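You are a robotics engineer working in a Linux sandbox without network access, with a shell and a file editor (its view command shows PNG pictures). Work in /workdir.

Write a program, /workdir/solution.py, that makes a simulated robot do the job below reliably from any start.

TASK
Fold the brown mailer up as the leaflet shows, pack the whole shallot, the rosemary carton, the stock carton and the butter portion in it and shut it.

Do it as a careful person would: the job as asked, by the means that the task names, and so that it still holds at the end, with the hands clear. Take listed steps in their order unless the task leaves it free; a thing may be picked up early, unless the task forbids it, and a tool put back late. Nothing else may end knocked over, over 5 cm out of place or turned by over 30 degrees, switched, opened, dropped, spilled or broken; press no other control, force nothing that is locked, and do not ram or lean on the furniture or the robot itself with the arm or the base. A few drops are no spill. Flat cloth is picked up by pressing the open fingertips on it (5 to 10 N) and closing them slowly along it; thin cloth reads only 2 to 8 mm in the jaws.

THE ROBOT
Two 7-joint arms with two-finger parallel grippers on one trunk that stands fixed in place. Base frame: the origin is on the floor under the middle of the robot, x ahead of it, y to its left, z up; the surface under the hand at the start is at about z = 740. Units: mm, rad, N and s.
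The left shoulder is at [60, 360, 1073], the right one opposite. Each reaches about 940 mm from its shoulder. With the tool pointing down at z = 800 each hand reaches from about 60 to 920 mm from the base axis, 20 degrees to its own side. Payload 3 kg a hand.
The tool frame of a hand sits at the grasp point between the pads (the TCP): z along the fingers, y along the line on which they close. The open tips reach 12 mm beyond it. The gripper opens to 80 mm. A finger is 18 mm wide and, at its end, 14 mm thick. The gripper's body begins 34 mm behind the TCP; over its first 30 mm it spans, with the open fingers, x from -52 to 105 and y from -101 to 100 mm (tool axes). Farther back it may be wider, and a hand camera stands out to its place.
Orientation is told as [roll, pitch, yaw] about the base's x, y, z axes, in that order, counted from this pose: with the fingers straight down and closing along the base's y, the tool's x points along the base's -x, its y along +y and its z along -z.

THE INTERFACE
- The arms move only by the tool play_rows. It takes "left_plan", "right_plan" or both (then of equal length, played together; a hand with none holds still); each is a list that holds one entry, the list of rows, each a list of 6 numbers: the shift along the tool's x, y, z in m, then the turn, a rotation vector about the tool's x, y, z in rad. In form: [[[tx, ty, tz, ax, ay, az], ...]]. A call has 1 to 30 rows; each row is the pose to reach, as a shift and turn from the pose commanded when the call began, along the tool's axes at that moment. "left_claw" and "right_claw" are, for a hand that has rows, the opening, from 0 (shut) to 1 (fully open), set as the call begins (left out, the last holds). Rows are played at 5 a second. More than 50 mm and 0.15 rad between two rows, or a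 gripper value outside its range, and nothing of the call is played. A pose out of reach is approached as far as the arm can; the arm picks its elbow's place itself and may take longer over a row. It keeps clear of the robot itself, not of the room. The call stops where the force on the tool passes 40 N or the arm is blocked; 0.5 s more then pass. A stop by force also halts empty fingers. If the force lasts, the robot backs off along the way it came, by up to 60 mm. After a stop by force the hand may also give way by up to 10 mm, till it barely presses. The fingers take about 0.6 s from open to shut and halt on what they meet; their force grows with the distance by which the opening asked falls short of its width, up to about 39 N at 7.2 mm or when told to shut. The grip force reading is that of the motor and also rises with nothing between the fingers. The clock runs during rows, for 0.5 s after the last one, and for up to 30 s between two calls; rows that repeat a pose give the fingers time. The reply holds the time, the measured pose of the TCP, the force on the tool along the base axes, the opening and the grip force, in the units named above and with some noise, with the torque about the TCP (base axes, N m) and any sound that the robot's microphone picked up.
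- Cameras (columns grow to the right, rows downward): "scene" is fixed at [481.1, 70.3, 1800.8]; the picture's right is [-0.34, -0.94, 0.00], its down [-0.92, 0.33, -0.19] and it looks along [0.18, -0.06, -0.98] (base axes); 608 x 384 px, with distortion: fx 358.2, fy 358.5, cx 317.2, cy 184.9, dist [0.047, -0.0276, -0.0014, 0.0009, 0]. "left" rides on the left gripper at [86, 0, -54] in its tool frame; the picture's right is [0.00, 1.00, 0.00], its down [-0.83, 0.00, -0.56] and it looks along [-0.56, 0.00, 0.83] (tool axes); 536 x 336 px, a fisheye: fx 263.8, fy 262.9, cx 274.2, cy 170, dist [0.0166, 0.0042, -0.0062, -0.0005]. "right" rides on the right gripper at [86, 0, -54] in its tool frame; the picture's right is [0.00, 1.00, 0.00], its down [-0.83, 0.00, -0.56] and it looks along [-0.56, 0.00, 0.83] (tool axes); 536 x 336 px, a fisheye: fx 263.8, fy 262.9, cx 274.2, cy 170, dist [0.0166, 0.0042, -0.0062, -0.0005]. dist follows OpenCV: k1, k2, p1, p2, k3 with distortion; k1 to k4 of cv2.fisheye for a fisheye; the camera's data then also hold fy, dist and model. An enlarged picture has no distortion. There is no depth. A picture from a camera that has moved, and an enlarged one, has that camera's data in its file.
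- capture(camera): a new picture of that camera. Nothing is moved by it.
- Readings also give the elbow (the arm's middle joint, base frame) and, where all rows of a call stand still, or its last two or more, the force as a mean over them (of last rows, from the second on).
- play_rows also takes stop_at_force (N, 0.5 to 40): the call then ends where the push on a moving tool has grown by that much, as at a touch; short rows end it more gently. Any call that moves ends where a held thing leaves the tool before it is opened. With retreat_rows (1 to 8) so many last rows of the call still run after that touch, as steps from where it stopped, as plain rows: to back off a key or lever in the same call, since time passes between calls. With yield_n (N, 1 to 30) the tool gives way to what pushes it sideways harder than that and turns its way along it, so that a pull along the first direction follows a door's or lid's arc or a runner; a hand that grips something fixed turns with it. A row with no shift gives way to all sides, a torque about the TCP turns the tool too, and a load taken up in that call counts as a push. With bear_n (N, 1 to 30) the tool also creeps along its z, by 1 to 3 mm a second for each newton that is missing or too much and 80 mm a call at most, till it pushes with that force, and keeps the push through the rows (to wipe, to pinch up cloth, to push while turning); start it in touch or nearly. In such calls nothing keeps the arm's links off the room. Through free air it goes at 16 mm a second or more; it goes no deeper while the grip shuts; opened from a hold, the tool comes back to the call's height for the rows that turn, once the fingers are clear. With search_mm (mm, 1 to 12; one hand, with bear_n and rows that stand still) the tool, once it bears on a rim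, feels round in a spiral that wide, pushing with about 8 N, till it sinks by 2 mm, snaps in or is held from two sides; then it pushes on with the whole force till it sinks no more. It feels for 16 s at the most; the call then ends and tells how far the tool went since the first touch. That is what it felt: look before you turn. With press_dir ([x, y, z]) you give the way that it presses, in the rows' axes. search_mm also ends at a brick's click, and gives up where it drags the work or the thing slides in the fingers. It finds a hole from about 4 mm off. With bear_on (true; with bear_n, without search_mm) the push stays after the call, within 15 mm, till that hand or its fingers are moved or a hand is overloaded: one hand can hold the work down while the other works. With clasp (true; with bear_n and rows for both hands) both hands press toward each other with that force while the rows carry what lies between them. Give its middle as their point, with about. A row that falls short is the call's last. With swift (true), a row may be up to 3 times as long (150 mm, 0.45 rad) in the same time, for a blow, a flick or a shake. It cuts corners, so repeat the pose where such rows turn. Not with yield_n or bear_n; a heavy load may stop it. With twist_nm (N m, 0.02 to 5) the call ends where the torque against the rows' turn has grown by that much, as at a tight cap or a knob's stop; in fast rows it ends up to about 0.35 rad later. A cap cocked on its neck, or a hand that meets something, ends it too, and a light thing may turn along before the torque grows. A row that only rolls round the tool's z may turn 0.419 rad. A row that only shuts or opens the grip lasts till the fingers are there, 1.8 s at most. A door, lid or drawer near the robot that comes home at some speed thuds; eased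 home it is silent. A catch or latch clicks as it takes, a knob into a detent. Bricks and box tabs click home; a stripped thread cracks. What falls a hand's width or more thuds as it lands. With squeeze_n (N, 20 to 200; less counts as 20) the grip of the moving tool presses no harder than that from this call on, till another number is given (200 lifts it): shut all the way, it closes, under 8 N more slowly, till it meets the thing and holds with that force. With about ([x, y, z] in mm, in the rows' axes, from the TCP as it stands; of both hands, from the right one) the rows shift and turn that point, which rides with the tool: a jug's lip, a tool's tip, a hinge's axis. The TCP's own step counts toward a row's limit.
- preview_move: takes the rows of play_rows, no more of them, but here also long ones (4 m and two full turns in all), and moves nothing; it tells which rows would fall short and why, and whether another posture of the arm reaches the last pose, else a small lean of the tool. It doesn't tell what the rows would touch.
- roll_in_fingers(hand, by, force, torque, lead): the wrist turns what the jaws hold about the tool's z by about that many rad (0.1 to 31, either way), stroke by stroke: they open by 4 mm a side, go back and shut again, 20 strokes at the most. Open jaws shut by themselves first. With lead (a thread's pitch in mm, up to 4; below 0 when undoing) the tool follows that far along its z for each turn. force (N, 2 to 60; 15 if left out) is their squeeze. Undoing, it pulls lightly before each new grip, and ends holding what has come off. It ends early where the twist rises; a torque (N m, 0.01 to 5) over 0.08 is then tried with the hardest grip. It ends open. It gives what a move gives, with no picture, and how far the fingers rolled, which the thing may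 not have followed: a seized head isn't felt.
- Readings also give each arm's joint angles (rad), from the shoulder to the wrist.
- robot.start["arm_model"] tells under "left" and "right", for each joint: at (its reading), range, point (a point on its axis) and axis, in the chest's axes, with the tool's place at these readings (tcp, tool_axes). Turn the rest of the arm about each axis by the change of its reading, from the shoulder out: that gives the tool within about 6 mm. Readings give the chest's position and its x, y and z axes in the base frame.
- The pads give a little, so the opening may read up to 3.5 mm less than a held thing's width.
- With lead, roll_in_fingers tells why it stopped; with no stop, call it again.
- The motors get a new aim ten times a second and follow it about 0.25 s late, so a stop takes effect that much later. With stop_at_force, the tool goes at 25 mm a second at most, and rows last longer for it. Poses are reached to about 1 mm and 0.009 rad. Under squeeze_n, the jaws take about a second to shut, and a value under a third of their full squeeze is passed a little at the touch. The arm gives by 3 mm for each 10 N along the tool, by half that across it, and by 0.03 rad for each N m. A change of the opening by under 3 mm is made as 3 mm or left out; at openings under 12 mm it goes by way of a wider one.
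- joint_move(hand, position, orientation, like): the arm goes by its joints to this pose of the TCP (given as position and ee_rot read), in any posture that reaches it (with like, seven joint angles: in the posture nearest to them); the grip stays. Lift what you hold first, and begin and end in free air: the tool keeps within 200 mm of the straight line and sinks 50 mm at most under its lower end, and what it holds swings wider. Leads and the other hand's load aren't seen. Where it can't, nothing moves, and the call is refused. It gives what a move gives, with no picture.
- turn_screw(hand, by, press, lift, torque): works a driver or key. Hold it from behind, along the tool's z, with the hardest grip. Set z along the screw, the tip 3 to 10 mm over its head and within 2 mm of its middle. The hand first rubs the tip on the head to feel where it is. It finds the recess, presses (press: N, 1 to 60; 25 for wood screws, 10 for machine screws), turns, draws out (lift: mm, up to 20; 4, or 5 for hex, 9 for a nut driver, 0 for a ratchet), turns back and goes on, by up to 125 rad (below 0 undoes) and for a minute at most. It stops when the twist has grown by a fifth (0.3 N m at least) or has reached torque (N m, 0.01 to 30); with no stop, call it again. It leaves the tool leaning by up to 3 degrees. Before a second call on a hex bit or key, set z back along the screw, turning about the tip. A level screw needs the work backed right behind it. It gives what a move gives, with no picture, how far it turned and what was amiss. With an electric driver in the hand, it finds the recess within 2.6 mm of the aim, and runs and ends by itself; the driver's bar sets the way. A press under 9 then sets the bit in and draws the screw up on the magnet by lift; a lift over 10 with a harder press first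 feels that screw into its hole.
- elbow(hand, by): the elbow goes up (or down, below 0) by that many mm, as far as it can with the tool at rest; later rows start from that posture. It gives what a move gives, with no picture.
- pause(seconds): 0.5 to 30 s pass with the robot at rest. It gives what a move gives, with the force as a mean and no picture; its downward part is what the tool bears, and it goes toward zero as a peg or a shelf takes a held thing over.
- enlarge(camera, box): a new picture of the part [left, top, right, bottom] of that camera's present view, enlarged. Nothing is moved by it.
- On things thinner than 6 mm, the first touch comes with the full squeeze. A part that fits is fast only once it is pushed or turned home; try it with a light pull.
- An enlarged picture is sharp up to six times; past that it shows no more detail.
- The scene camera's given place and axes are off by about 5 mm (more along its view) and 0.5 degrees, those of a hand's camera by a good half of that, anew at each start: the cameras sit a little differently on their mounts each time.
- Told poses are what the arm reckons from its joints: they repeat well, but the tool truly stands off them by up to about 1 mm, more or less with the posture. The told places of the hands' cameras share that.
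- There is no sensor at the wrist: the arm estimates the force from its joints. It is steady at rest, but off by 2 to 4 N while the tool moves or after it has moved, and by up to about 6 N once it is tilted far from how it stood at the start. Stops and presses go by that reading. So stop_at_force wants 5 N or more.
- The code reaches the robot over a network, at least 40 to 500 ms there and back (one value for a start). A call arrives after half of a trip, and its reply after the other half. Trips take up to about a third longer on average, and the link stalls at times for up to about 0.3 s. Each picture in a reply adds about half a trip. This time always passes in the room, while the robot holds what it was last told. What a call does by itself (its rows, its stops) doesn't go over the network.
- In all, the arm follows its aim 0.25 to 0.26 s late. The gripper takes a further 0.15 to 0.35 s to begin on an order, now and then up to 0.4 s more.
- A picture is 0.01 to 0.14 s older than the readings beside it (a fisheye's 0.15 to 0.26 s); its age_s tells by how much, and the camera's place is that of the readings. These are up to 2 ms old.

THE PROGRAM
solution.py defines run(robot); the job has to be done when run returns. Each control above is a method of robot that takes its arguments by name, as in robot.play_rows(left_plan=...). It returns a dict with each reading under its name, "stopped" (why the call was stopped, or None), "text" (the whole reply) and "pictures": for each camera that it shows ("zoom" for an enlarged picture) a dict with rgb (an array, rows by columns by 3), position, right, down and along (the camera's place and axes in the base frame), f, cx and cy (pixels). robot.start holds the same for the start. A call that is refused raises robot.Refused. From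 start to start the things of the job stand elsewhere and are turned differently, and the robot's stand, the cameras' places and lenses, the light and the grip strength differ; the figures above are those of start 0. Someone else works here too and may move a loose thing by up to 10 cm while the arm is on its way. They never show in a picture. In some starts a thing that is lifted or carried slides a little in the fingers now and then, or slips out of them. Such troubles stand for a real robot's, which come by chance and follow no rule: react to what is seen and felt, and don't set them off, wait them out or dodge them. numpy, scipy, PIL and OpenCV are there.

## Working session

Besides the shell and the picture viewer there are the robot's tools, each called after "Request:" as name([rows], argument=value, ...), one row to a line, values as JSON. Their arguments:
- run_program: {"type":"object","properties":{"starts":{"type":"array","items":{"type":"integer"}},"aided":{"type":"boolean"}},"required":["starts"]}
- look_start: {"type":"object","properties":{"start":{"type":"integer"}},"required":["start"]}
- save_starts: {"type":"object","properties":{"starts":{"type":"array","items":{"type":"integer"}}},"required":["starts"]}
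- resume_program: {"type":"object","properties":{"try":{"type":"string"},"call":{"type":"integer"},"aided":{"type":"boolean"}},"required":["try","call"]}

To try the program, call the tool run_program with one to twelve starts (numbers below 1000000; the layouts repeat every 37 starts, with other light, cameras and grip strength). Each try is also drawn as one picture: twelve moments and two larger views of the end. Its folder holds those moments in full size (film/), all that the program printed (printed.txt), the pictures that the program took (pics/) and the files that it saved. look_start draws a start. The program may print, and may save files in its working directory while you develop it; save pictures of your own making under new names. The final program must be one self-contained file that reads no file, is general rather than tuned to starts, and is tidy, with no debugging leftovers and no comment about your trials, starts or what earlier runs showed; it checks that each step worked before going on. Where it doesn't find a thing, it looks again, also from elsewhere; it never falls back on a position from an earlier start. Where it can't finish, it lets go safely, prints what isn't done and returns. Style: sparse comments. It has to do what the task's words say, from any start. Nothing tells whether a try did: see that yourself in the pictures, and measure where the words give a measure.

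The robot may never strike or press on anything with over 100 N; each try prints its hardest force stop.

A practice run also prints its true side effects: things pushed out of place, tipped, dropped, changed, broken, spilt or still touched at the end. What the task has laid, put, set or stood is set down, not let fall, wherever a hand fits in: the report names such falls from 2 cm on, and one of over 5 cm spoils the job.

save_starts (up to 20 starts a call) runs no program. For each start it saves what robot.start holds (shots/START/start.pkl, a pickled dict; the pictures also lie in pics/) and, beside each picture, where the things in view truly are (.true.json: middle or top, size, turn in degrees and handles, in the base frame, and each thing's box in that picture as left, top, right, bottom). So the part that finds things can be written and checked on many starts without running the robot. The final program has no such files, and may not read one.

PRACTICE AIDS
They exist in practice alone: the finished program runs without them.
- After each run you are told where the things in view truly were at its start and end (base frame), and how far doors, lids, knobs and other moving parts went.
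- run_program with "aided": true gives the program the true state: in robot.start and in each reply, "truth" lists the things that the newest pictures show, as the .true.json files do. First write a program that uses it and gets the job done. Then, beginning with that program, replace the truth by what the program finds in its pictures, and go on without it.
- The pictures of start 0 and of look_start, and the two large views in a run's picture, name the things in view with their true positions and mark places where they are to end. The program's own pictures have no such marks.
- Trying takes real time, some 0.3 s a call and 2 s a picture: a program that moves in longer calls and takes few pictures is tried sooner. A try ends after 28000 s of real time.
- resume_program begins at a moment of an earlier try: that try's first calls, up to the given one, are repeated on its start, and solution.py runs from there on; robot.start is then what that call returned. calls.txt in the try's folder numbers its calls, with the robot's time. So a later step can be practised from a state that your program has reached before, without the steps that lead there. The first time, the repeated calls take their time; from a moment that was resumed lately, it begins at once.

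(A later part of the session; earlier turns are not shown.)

View /workdir/view/a.png

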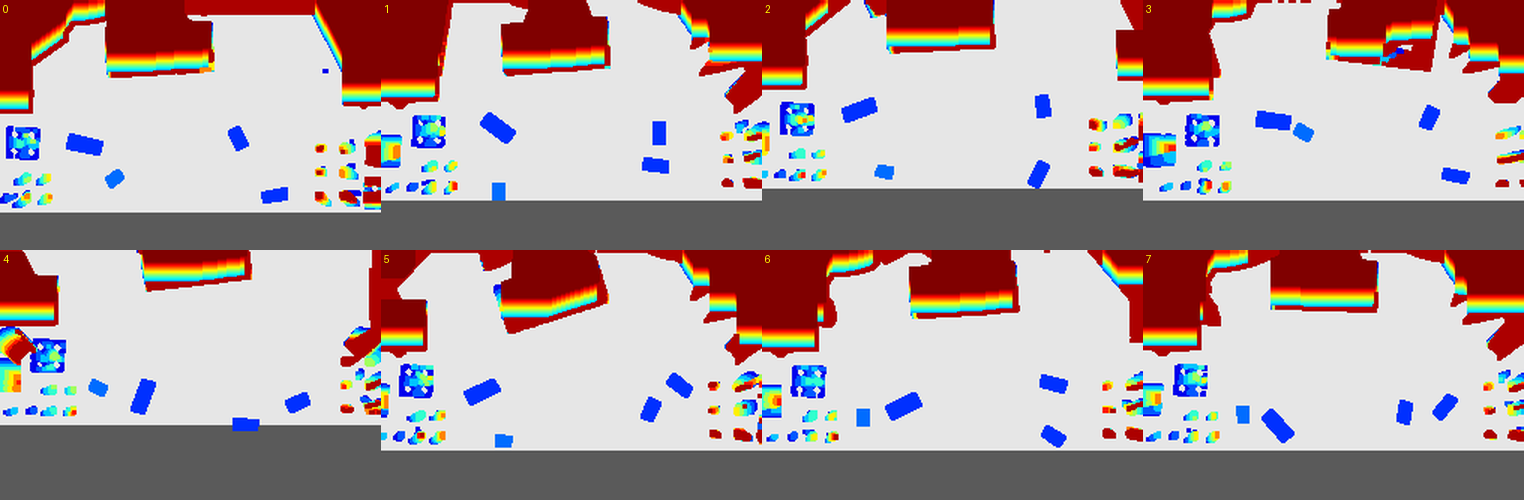

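```bash
cd /workdir; wc src/* dev/*.py; cat src/a_geom.py
```

```text
  202   904  6514 src/a_geom.py
  319  2132 16658 src/b_vision.py
   79   346  4907 dev/aid.py
   37   125  1847 dev/box.py
   37   127  2632 dev/clr.py
   25    86  1673 dev/col.py
   15    16   566 dev/e1.py
   24    74  1301 dev/e2.py
   21    49  1566 dev/e3.py
   19    44  1042 dev/e4.py
   13    36   624 dev/gapm.py
   33   312  3939 dev/kin.py
   67   334  4011 dev/lib.py
    9    24   448 dev/m.py
   14    61   761 dev/montage.py
    3     8   200 dev/off.py
   15    68   740 dev/pics.py
   70   197  3829 dev/s1.py
   50   128  2768 dev/s2.py
   92   266  5064 dev/s3.py
   72   254  4756 dev/s4.py
   46   131  2865 dev/s5.py
   27    99  2045 dev/s6.py
   10    21   524 dev/t1.py
    7    31   627 dev/tr.py
   27    69  1332 dev/util.py
    9    32   748 dev/v1.py
   20    60  1251 dev/v2.py
   18    64  1052 dev/v3.py
   14    37   840 dev/v4.py
   32   129  2036 dev/vt.py
 1426  6264 79166 total
"""Fold the mailer, pack the four groceries and shut it."""
import re

import cv2
import numpy as np
from numpy.linalg import inv, norm
from scipy.spatial.transform import Rotation

TABLE = 740.0
CARD = 3.2
SIDE = {'left': 1, 'right': -1}
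OTHER = {'left': 'right', 'right': 'left'}
DOWN = np.diag([-1.0, 1.0, -1.0])


class Failed(Exception):
    """A step could not be completed."""


# Geometry: millimetres and degrees, poses as 4 x 4 matrices.

def cos(a):
    return np.cos(np.radians(a))


def sin(a):
    return np.sin(np.radians(a))


def wrap(a, period=360):
    return (a + period / 2) % period - period / 2


def turn(x=0.0, y=0.0, z=0.0):
    return cv2.Rodrigues(np.radians([float(x), float(y), float(z)]))[0]


def turn_of(R):
    return Rotation.from_matrix(R).as_rotvec(degrees=True)


def pose(p, R=None):
    T = np.eye(4)
    T[:3, 3] = p
    if R is not None:
        T[:3, :3] = R
    return T


def axes(x, z):
    z = np.asarray(z, float) / norm(z)
    x = np.asarray(x, float) - z * np.dot(x, z)
    x /= norm(x)
    return np.c_[x, np.cross(z, x), z]


def moved(T, points):
    return np.asarray(points, float) @ T[:3, :3].T + T[:3, 3]


def on_table(x, y, yaw=0.0):
    return pose([x, y, TABLE], turn(z=yaw))


def yaw_of(T):
    return np.degrees(np.arctan2(T[1, 0], T[0, 0]))


def above(x, y, height, yaw=0.0, pitch=0.0):
    return pose([x, y, TABLE + height], turn(z=yaw) @ turn(y=pitch) @ DOWN)


def up(T, d):
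    return pose([0, 0, d]) @ T


def back(T, d):
    return T @ pose([0, 0, -d])


def apart(A, B):
    return norm(A[:3, 3] - B[:3, 3]), norm(turn_of(A[:3, :3].T @ B[:3, :3]))


def blend(A, B, t):
    R = A[:3, :3] @ turn(*turn_of(A[:3, :3].T @ B[:3, :3]) * t)
    return pose(A[:3, 3] + (B[:3, 3] - A[:3, 3]) * t, R)


def steps(keys, n):
    """n even steps from each key to the next, without the first key."""
    keys = np.asarray(keys, float)
    return [a + (b - a) * t for a, b in zip(keys, keys[1:]) for t in np.arange(1, n + 1) / n]


def grid(*ranges):
    return np.stack(np.meshgrid(*ranges, indexing='ij'), -1).reshape(-1, len(ranges)).astype(float)


def rectangle(u0, u1, v0, v1):
    return [(u0, v0), (u1, v0), (u1, v1), (u0, v1)]


def depth_in(outline, points):
    """How far each point lies inside a convex outline (negative outside)."""
    a = np.asarray(outline, float)
    e = np.roll(a, -1, 0) - a
    d = np.asarray(points)[:, None, :2] - a
    cross = (e[:, 0] * d[..., 1] - e[:, 1] * d[..., 0]) / norm(e, axis=1)
    return np.maximum(cross.min(1), (-cross).min(1))


# The mailer's frame: origin under the middle of its floor, u to the right, v toward the lid.
# Side s is -1 (left) or 1 (right). A crease is given by a point on it and its outward normal.

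def crease(u, v, nu, nv, angle):
    p = np.array([u, v, CARD / 2])
    R = turn(nv * angle, -nu * angle)
    return pose(p - R @ p, R)


def panel_table():
    ear = [(105, 72), (169, 72), (169, 114), (145, 127), (105, 130)]
    wing = [(97, 133.5), (107, 136), (124.5, 150), (140, 172.5), (150.3, 191), (150.3, 240.5), (97, 259.3)]
    flap = [(-92, 266.6), (92, 266.6), (92, 305), (86, 317), (72, 323), (-72, 323), (-86, 317), (-92, 305)]
    table = {
        'floor': (None, (0, 0, 0, 0), rectangle(-108.2, 108.2, -69, 69)),
        'front': ('floor', (0, -69, 0, -1), rectangle(-105, 105, -132, -69)),
        'back': ('floor', (0, 69, 0, 1), rectangle(-105, 105, 69, 132.2)),
        'lid': ('back', (0, 132.2, 0, 1), rectangle(-97, 97, 132.2, 266.6)),
        'flap': ('lid', (0, 266.6, 0, 1), flap)}
    for s in (-1, 1):
        for name, parent, u, outline in (
                ('front ear', 'front', 105, [(u, -v) for u, v in ear]),
                ('back ear', 'back', 105, ear),
                ('wing', 'lid', 97, wing),
                ('outer', 'floor', 108.2, rectangle(108.2, 171.3, -70, 70)),
                ('top', ('outer', s), 171.3, rectangle(171.3, 178, -66.5, 66.5)),
                ('inner', ('top', s), 178, [(178, -66), (239, -63), (239, 63), (178, 66)])):
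            table[name, s] = parent, (s * u, 0, s, 0), [(s * a, b) for a, b in outline]
    return table


PANELS = panel_table()


def fold(name, angle):
    return crease(*PANELS[name][1], angle)


class Shape:
    """Flat slabs, sampled along their rims and over their faces. The state holds x, y, yaw and angles."""

    def __init__(self, outlines, thickness, spacing):
        self.thickness = thickness
        self.rims, self.faces = [], []
        for outline in outlines:
            a = np.asarray(outline, float)
            rim = [p + (q - p) * (k + 0.5) / n
                   for p, q in zip(a, np.roll(a, -1, 0))
                   for n in [max(1, round(norm(q - p) / spacing))] for k in range(n)]
            self.rims.append(np.c_[rim, np.zeros(len(rim))])
            cells = grid(*[np.arange(lo + spacing, hi, 2 * spacing) for lo, hi in zip(a.min(0), a.max(0))])
            cells = cells[depth_in(a, cells) > 0] if len(cells) else cells
            self.faces.append(np.c_[cells, np.full(len(cells), thickness / 2)])
        ends = np.cumsum([0] + [len(rim) for rim in self.rims])
        self.spans = [np.arange(a, b) for a, b in zip(ends, ends[1:])]
        self.next = np.concatenate([np.roll(span, -1) for span in self.spans])
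        self.prior = np.concatenate([np.roll(span, 1) for span in self.spans])

    def frames(self, state):
        return [up(frame_of(state), state.get('rise', 0))]

    def rim(self, state):
        """The lower and the upper rim points, 2 x n x 3."""
        frames = self.frames(state)
        return np.array([np.concatenate([moved(T, rim + [0, 0, z]) for T, rim in zip(frames, self.rims)])
                         for z in (0, self.thickness)])

    def face(self, state):
        return np.concatenate([moved(T, face) for T, face in zip(self.frames(state), self.faces)])


class Blank(Shape):
    def frames(self, state):
        placed = {None: frame_of(state)}
        for name, (parent, _, _) in PANELS.items():
            placed[name] = placed[parent] @ fold(name, state[name]) if state.get(name) else placed[parent]
        return [placed[name] for name in PANELS]


def frame_of(state):
    return on_table(state['x'], state['y'], state['yaw'])


def placed_at(state, M):
    return {**state, 'x': M[0, 3], 'y': M[1, 3], 'yaw': yaw_of(M)}


MAILER = Blank([outline for _, _, outline in PANELS.values()], CARD, 7)

GOODS = {'butter': (75, 38, 22), 'rosemary': (120, 45, 22), 'stock': (88, 34, 22), 'shallot': (54, 34, 31)}
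```

```bash
cd /workdir; cat src/b_vision.py
```

```text
# Vision. Colours are told relative to the table's: warmth is log(R / B), green and light likewise.

def ramp(x, lo, hi):
    return np.clip((x - lo) / (hi - lo), 0, 1)


COLOURS = {
    'table': lambda w, g, l: (w < 0.17) & (np.abs(g) < 0.1),
    'card': lambda w, g, l: (w > 0.55) & (w < 1.05) & (g > -0.035) & (g < 0.11),
    'shallot': lambda w, g, l: (w > 0.7) & (g < -0.035),
    'rosemary': lambda w, g, l: (w < 0.7) & (g > 0.13),
    'stock': lambda w, g, l: (w > 0.8) & (g > 0.15),
    'butter': lambda w, g, l: (w > 0.25) & (w < 0.55) & (np.abs(g - 0.02) < 0.06) & (l > -0.35)}


class Camera:
    """What is learnt about one camera: the error of its mount and the table's colour in it."""

    def __init__(self, name):
        self.name = name
        self.error = np.zeros(6)
        self.tint = None


class View:
    def __init__(self, camera, picture):
        self.camera, self.picture = camera, picture
        self.told = pose(picture['position'], np.c_[picture['right'], picture['down'], picture['along']])
        self.rgb = cv2.GaussianBlur(picture['rgb'].astype(np.float32), (0, 0), 0.7) + 2
        r, g, b = np.log(self.rgb).transpose(2, 0, 1)
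        colour = np.dstack([r - b, g - (r + b) / 2, (r + g + b) / 3])
        cloth = self.read(colour, grid(range(350, 760, 8), range(-480, 480, 8), [TABLE]))
        cloth = cloth[np.isfinite(cloth[:, 0]) & (cloth[:, 2] > 3.3)]
        if camera.tint is None:
            camera.tint = np.median(cloth[cloth[:, 0] <= np.percentile(cloth[:, 0], 45)], 0)
        plain = cloth[np.abs(cloth[:, 0] - camera.tint[0]) < 0.1, 2]
        light = np.median(plain) if len(plain) > 50 else camera.tint[2]
        self.colour = (colour - [*camera.tint[:2], light]).transpose(2, 0, 1)
        self.bright = colour[..., 2] > 2.7
        self.masks = {}

    def place(self, error=None):
        error = self.camera.error if error is None else error
        return self.told @ pose(error[:3], turn(*error[3:]))

    def project(self, points, error=None):
        c = self.picture
        x, y, z = np.moveaxis(moved(inv(self.place(error)), points), -1, 0)
        if c.get('model') == 'fisheye':
            r = np.hypot(x, y) + 1e-9
            angle = np.minimum(np.arctan2(r, z), 1.6)
            scale = angle * np.polyval(np.r_[c['dist'][::-1], 1], angle ** 2) / r
            u, v = x * scale, y * scale
        else:
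            u, v = x / np.maximum(z, 1), y / np.maximum(z, 1)
            if c.get('dist') is not None:
                k1, k2, p1, p2, k3 = c['dist']
                r2 = np.minimum(u * u + v * v, 2)
                scale = np.polyval([k3, k2, k1, 1], r2)
                u, v = (u * scale + 2 * p1 * u * v + p2 * (r2 + 2 * u * u),
                        v * scale + 2 * p2 * u * v + p1 * (r2 + 2 * v * v))
        return np.stack([c['f'] * u + c['cx'], c.get('fy', c['f']) * v + c['cy']], -1)

    def read(self, image, points):
        return pixels(image, self.project(points))

    def mask(self, *kinds):
        if kinds not in self.masks:
            shown = np.any([COLOURS[kind](*self.colour) for kind in kinds], 0) & self.bright
            self.masks[kinds] = shown.astype(np.float32)
        return self.masks[kinds]

    def shows(self, points, *kinds):
        return self.read(self.mask(*kinds), points) > 0.5


def pixels(image, uv):
    """Interpolated image values; NaN outside the picture."""
    flat = np.clip(uv.reshape(-1, 2), -9, 9999).astype(np.float32)
    padded = np.r_[flat, np.zeros((-len(flat) % 1024 or 1024, 2), np.float32)].reshape(-1, 1024, 2)
    values = cv2.remap(image.astype(np.float32, copy=False), padded, None, cv2.INTER_LINEAR, borderValue=[np.nan] * 4)
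    return values.reshape(-1, *image.shape[2:])[:len(flat)].reshape(*uv.shape[:-1], *image.shape[2:])


def silhouette(shape, view, uv):
    cover = np.zeros(view.rgb.shape[:2], np.uint8)
    corners = np.round(np.clip(uv, -3000, 3000) * 8).astype(np.int32)
    for span in shape.spans:
        for mix in (0, 0.5, 1):
            outline = corners[0, span] + np.round(mix * (corners[1, span] - corners[0, span])).astype(np.int32)
            cv2.fillPoly(cover, [outline], 1, shift=3)
    return cover


def find_edges(shape, state, view, kind, reach):
    """Pairs outline points of the shape with the nearest step from its colour to the ground's."""
    rim = shape.rim(state)
    uv = view.project(rim)
    middle = uv.mean(0)
    normal = (middle[shape.next] - middle[shape.prior])[:, ::-1] * [1, -1]
    normal /= norm(normal, axis=1, keepdims=True) + 1e-9
    for span in shape.spans:
        normal[span] *= np.sign(((middle[span] - middle[span].mean(0)) * normal[span]).sum(1, keepdims=True))
    level = ((uv[1] - uv[0]) * normal).sum(1) > 0
    outer = np.where(level[:, None], uv[1], uv[0])
    cover = silhouette(shape, view, uv)
    index = np.flatnonzero((pixels(cover, outer + 3 * normal) < 0.1) & (pixels(cover, outer + 6 * normal) < 0.1))
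    if not len(index):
        return index, np.zeros(0), np.zeros((0, 2)), np.zeros((0, 2)), 0
    outer, normal, level = outer[index], normal[index], level[index].astype(int)
    per_mm = view.picture['f'] / norm(rim[0, index] - view.told[:3, 3], axis=1)
    limit = np.maximum(2.0, reach * per_mm)
    t = np.arange(-np.ceil(limit.max()) - 5, np.ceil(limit.max()) + 5.1, 0.5)
    line = outer[:, None] + t[:, None] * normal[:, None]
    own = view.mask(kind) if kind == 'card' else closed(view.mask(kind))
    ground = view.mask('table') if kind == 'card' else view.mask('table', 'card') * (1 - own)
    inside, outside = np.nan_to_num(pixels(own, line)), np.nan_to_num(pixels(ground, line))
    before = np.mean([np.roll(inside, k, 1) for k in (3, 5, 7)], 0)
    after = np.mean([np.roll(outside, -k, 1) for k in (4, 6, 8)], 0)
    step = (before > 0.6) & (after > 0.6) & (np.abs(t) <= limit[:, None])
    step &= np.roll(outside, -2, 1) + np.roll(inside, 1, 1) > 0.5
    nearest = np.where(step, np.abs(t), 1e9).argmin(1)
    found = step[np.arange(len(index)), nearest]
    wrong = (inside[:, (t > 2) & (t < 5)].mean(1) > 0.7) | (outside[:, (t < -2) & (t > -5)].mean(1) > 0.7)
    window = np.clip(nearest[:, None] + np.arange(-9, 10), 0, len(t) - 1)
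    around = np.take_along_axis(line, window[..., None], 1)
    if kind == 'card':
        rgb = np.nan_to_num(pixels(view.rgb, around))
        excess = rgb[..., 0] - np.exp(view.camera.tint[0]) * rgb[..., 2]
        low, high = excess[:, -3:].mean(1, keepdims=True), excess[:, :3].mean(1, keepdims=True)
        share = np.clip((excess - low) / np.maximum(high - low, 1), 0, 1)
    else:
        share = (np.take_along_axis(inside, window, 1) + 1 - np.take_along_axis(outside, window, 1)) / 2
    offset = t[nearest] - 4.75 + 0.5 * share.sum(1)
    seen = outer + offset[:, None] * normal
    return index[found], level[found], normal[found], seen[found], int((wrong & ~found).sum())


def closed(mask):
    return cv2.morphologyEx(mask, cv2.MORPH_CLOSE, cv2.getStructuringElement(cv2.MORPH_ELLIPSE, (9, 9)))


def fit(shape, state, doubt, views, kind='card', reaches=(25, 15, 8, 4, 2.5), calibrate=False):
    """Fits the entries of the state named in doubt (their prior spreads) to the outlines seen.

    Returns the new state, the spread left in each entry, and the share and number of outline points that agree.
    """
    keys = list(doubt)
    cameras = list({view.camera.name: view.camera for view in views}.values()) if calibrate else []
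    spread = np.array([doubt[key] for key in keys], float)
    for camera in cameras:
        spread = np.r_[spread, np.repeat([3, 0.3], 3) * (1.7 if camera.name == 'scene' else 1)]
    start = np.r_[[state.get(key, 0.0) for key in keys], np.zeros(6 * len(cameras))]
    x = np.concatenate([start[:len(keys)]] + [camera.error for camera in cameras])

    def state_of(values):
        return {**state, **dict(zip(keys, values))}

    for reach in reaches:
        pairs = [find_edges(shape, state_of(x), view, kind, reach) for view in views]
        rims = [shape.rim(state_of(x))] + [shape.rim(state_of(x + 0.1 * e)) for e in np.eye(len(x))[:len(keys)]]
        rows, misses, weights = [], [], []
        for view, (index, level, normal, seen, _) in zip(views, pairs):
            def miss(rim, error=None):
                return ((view.project(rim[level, index], error) - seen) * normal).sum(1) * mm
            if len(index):
                mm = norm(rims[0][0, index] - view.told[:3, 3], axis=1) / view.picture['f']
                now = miss(rims[0])
                J = np.zeros((len(index), len(x)))
                J[:, :len(keys)] = np.array([miss(rim) - now for rim in rims[1:]]).T / 0.1
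                if calibrate:
                    k = len(keys) + 6 * cameras.index(view.camera)
                    J[:, k:k + 6] = np.array([miss(rims[0], view.camera.error + 0.02 * e) - now
                                              for e in np.eye(6)]).T / 0.02
                rows.append(J)
                misses.append(now)
                weights.append(0.25 / (0.5 + (0.6 * mm) ** 2))
        if not rows:
            return state, dict(doubt), 0.0, 0
        J, now, weight = np.concatenate(rows), np.concatenate(misses), np.concatenate(weights)
        change = np.zeros(len(x))
        for _ in range(4):
            w = weight / (1 + ((now + J @ change) / (0.35 * reach)) ** 2)
            H = J.T @ (w[:, None] * J) + np.diag(spread ** -2.0)
            change = -np.linalg.solve(H, J.T @ (w * now) + (x - start) / spread ** 2)
        x = x + change
        for k, camera in enumerate(cameras):
            camera.error = x[len(keys) + 6 * k:][:6]
    agree = len(now)
    return state_of(x), dict(zip(keys, np.sqrt(np.diag(inv(H))))), agree / (agree + sum(p[4] for p in pairs)), agree


def search(shape, state, views, kind, radius, step, yaws):
    """The place near the given one where the shape covers the most of its colour and the least table."""
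    body = moved(inv(frame_of(state)), shape.face(state))
    body = body[::max(1, len(body) // 150)]
    span = np.arange(-radius - norm(body, axis=1).max() - 2 * step, radius + norm(body, axis=1).max() + 2 * step, step)
    shifts = grid(*[np.arange(-(radius // step), radius // step + 1)] * 2).astype(int)
    heights, layer = np.unique(np.round(body[:, 2] / 12) * 12 + shape.thickness / 2, return_inverse=True)
    cells = grid(heights + TABLE, span + state['x'], span + state['y'])[:, [1, 2, 0]]
    votes = sum(np.nan_to_num(view.read(view.mask(kind) - view.mask('table'), cells)) for view in views)
    votes = votes.reshape(len(heights), len(span), len(span))
    best = -np.inf, state
    for yaw in state['yaw'] + np.asarray(yaws):
        cell = np.round((body @ turn(z=yaw).T - span[0])[:, :2] / step).astype(int)
        score = votes[layer, cell[:, 0] + shifts[:, :1], cell[:, 1] + shifts[:, 1:]].sum(1)
        score -= 1e-3 * norm(shifts, axis=1)
        dx, dy = shifts[score.argmax()] * step
        if score.max() > best[0]:
            best = score.max(), {**state, 'x': state['x'] + dx, 'y': state['y'] + dy, 'yaw': yaw}
    return best[1]


def scan(state, key, angles, views):
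    """The crease angle at which the mailer's outline explains the pictures best; ties go to the expected one."""
    scores = np.zeros(len(angles))
    for k, angle in enumerate(angles):
        rim = MAILER.rim({**state, key: angle})
        for view in views:
            mm = norm(rim.mean((0, 1)) - view.told[:3, 3]) / view.picture['f']
            cover = silhouette(MAILER, view, view.project(rim)) > 0
            scores[k] += (view.mask('card')[cover].sum() - view.mask('table')[cover].sum()) * mm ** 2
    return angles[np.argmax(scores - 4 * np.abs(np.asarray(angles) - state.get(key, 0)))]


def find_item(name, views, x=550, y=0, radius=700):
    """The best-fitting place of a grocery, lying on its face or on its side, or None."""
    length, width, height = GOODS[name]
    xs, ys = (np.arange(max(lo, c - radius), min(hi, c + radius), 4.0) for c, lo, hi in ((x, 130, 960), (y, -720, 720)))
    cells = grid(xs, ys, [TABLE + 0.7 * height])
    spots = []
    for view in views:
        shown = np.nan_to_num(view.read(closed(view.mask(name)), cells)) > 0.5
        _, _, stats, centres = cv2.connectedComponentsWithStats(shown.reshape(len(xs), len(ys)).astype(np.uint8))
        for area, (j, i) in zip(stats[1:, 4] * 16 / (length * width), centres[1:]):
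            if 0.3 < area < 2.6:
                spots.append((abs(np.log(area / 1.1)), np.array([xs[0] + 4 * i, ys[0] + 4 * j])))
    found, tried = [], []
    for _, spot in sorted(spots, key=lambda entry: entry[0]):
        if len(tried) < 8 and all(norm(spot - other) > 25 for other in tried):
            tried.append(spot)
            for size in [(length, width, height)] + [(length, height, width)] * (name != 'shallot'):
                found.append(fit_item(name, size, views, *spot))
    best = max(found, key=lambda item: item['score'], default=None)
    return best if best and best['score'] > 0.3 else None


def fit_item(name, size, views, x, y):
    length, width, height = size
    state = {'x': x, 'y': y, 'yaw': 0.0, 'size': size}
    if name == 'shallot':
        shape = Shape([[(25 * cos(a), 16.5 * sin(a)) for a in range(0, 360, 15)]], 10, 3)
        state['rise'] = 10.5
    else:
        shape = Shape([rectangle(-length / 2, length / 2, -width / 2, width / 2)], height, 4)
    state = search(shape, state, views, name, 21, 3, range(0, 180, 8))
    state, _, share, count = fit(shape, state, {'x': 10, 'y': 10, 'yaw': 15}, views, name, (10, 6, 4, 3))
    face = shape.face(state)
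    seen = [(np.nan_to_num(view.read(view.mask(name), face)).mean(), len(find_edges(shape, state, view, name, 3)[0]))
            for view in views]
    filled = sum(fill * n for fill, n in seen) / max(count, 1)
    return {**state, 'score': share ** 2 * ramp(filled, 0.2, 0.55) * min(1, count / (0.55 * len(shape.next)))}


class Room:
    """A map of the table: where it is bare, and how high the things on it stand."""
    CELL = 6.0

    def __init__(self, views, mailer, items):
        self.xs, self.ys = np.arange(100, 1100, self.CELL), np.arange(-760, 760, self.CELL)
        cells = grid(self.xs, self.ys, [TABLE])
        open_to = [np.maximum(view.mask('table') * (view.colour[2] > -0.9),
                              cv2.dilate(silhouette(MAILER, view, view.project(MAILER.rim(mailer))), np.ones((5, 5))))
                   for view in views]
        hidden, self.height = np.ones(len(cells), bool), np.zeros(len(cells))
        for z in range(0, 130, 16):
            for view, image in zip(views, open_to):
                hidden[hidden] = ~(view.read(image, cells[hidden] + [0, 0, z]) > 0.7)
            self.height[hidden] = z + 16
        self.height = self.height.reshape(len(self.xs), len(self.ys))
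        for item in items:
            self.height[self.draw([footprint(item, 12)])] = 0
        taken = cv2.morphologyEx((self.height > 0).astype(np.uint8), cv2.MORPH_OPEN, np.ones((2, 2)))
        middle = np.abs(self.ys) < 400
        edge = np.median(self.xs[(taken[:, middle] == 0).argmax(0)])
        self.bare = (taken == 0) & (self.xs > edge + 12)[:, None]
        self.height[(taken == 0) | (self.xs < edge + 24)[:, None]] = 0
        # Leaflets are wide and lean back.
        wide = cv2.morphologyEx((self.height > 0).astype(np.uint8), cv2.MORPH_OPEN, np.ones((20, 30))) > 0
        behind = wide & (self.xs > edge + 420)[:, None]
        self.height[behind] = (20 + 1.4 * self.CELL * np.cumsum(behind, 0))[behind]
        self.depth = self.xs[behind[:, np.abs(self.ys) < 260].any(1)].min(initial=self.xs[-1])

    def cells(self, points):
        index = np.round((np.asarray(points)[:, :2] - [self.xs[0], self.ys[0]]) / self.CELL).astype(int)
        return np.clip(index, 0, [len(self.xs) - 1, len(self.ys) - 1])

    def draw(self, outlines):
        image = np.zeros((len(self.xs), len(self.ys)), np.uint8)
        for outline in outlines:
            cv2.fillConvexPoly(image, self.cells(outline)[:, ::-1].astype(np.int32), 1)
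        return image > 0

    def relief(self, items=()):
        height = self.height.copy()
        for item in items:
            height[self.draw([footprint(item)])] = item['size'][2] + 4
        return cv2.dilate(height, np.ones((3, 3)))

    def clashes(self, relief, points):
        height = relief[tuple(self.cells(points).T)]
        return int(((height > 0) & (points[:, 2] - TABLE < height + 4)).sum())


def footprint(item, margin=0):
    a, b = item['size'][0] / 2 + margin, item['size'][1] / 2 + margin
    return moved(frame_of(item), [(u, v, 0) for u, v in rectangle(-a, a, -b, b)])
```

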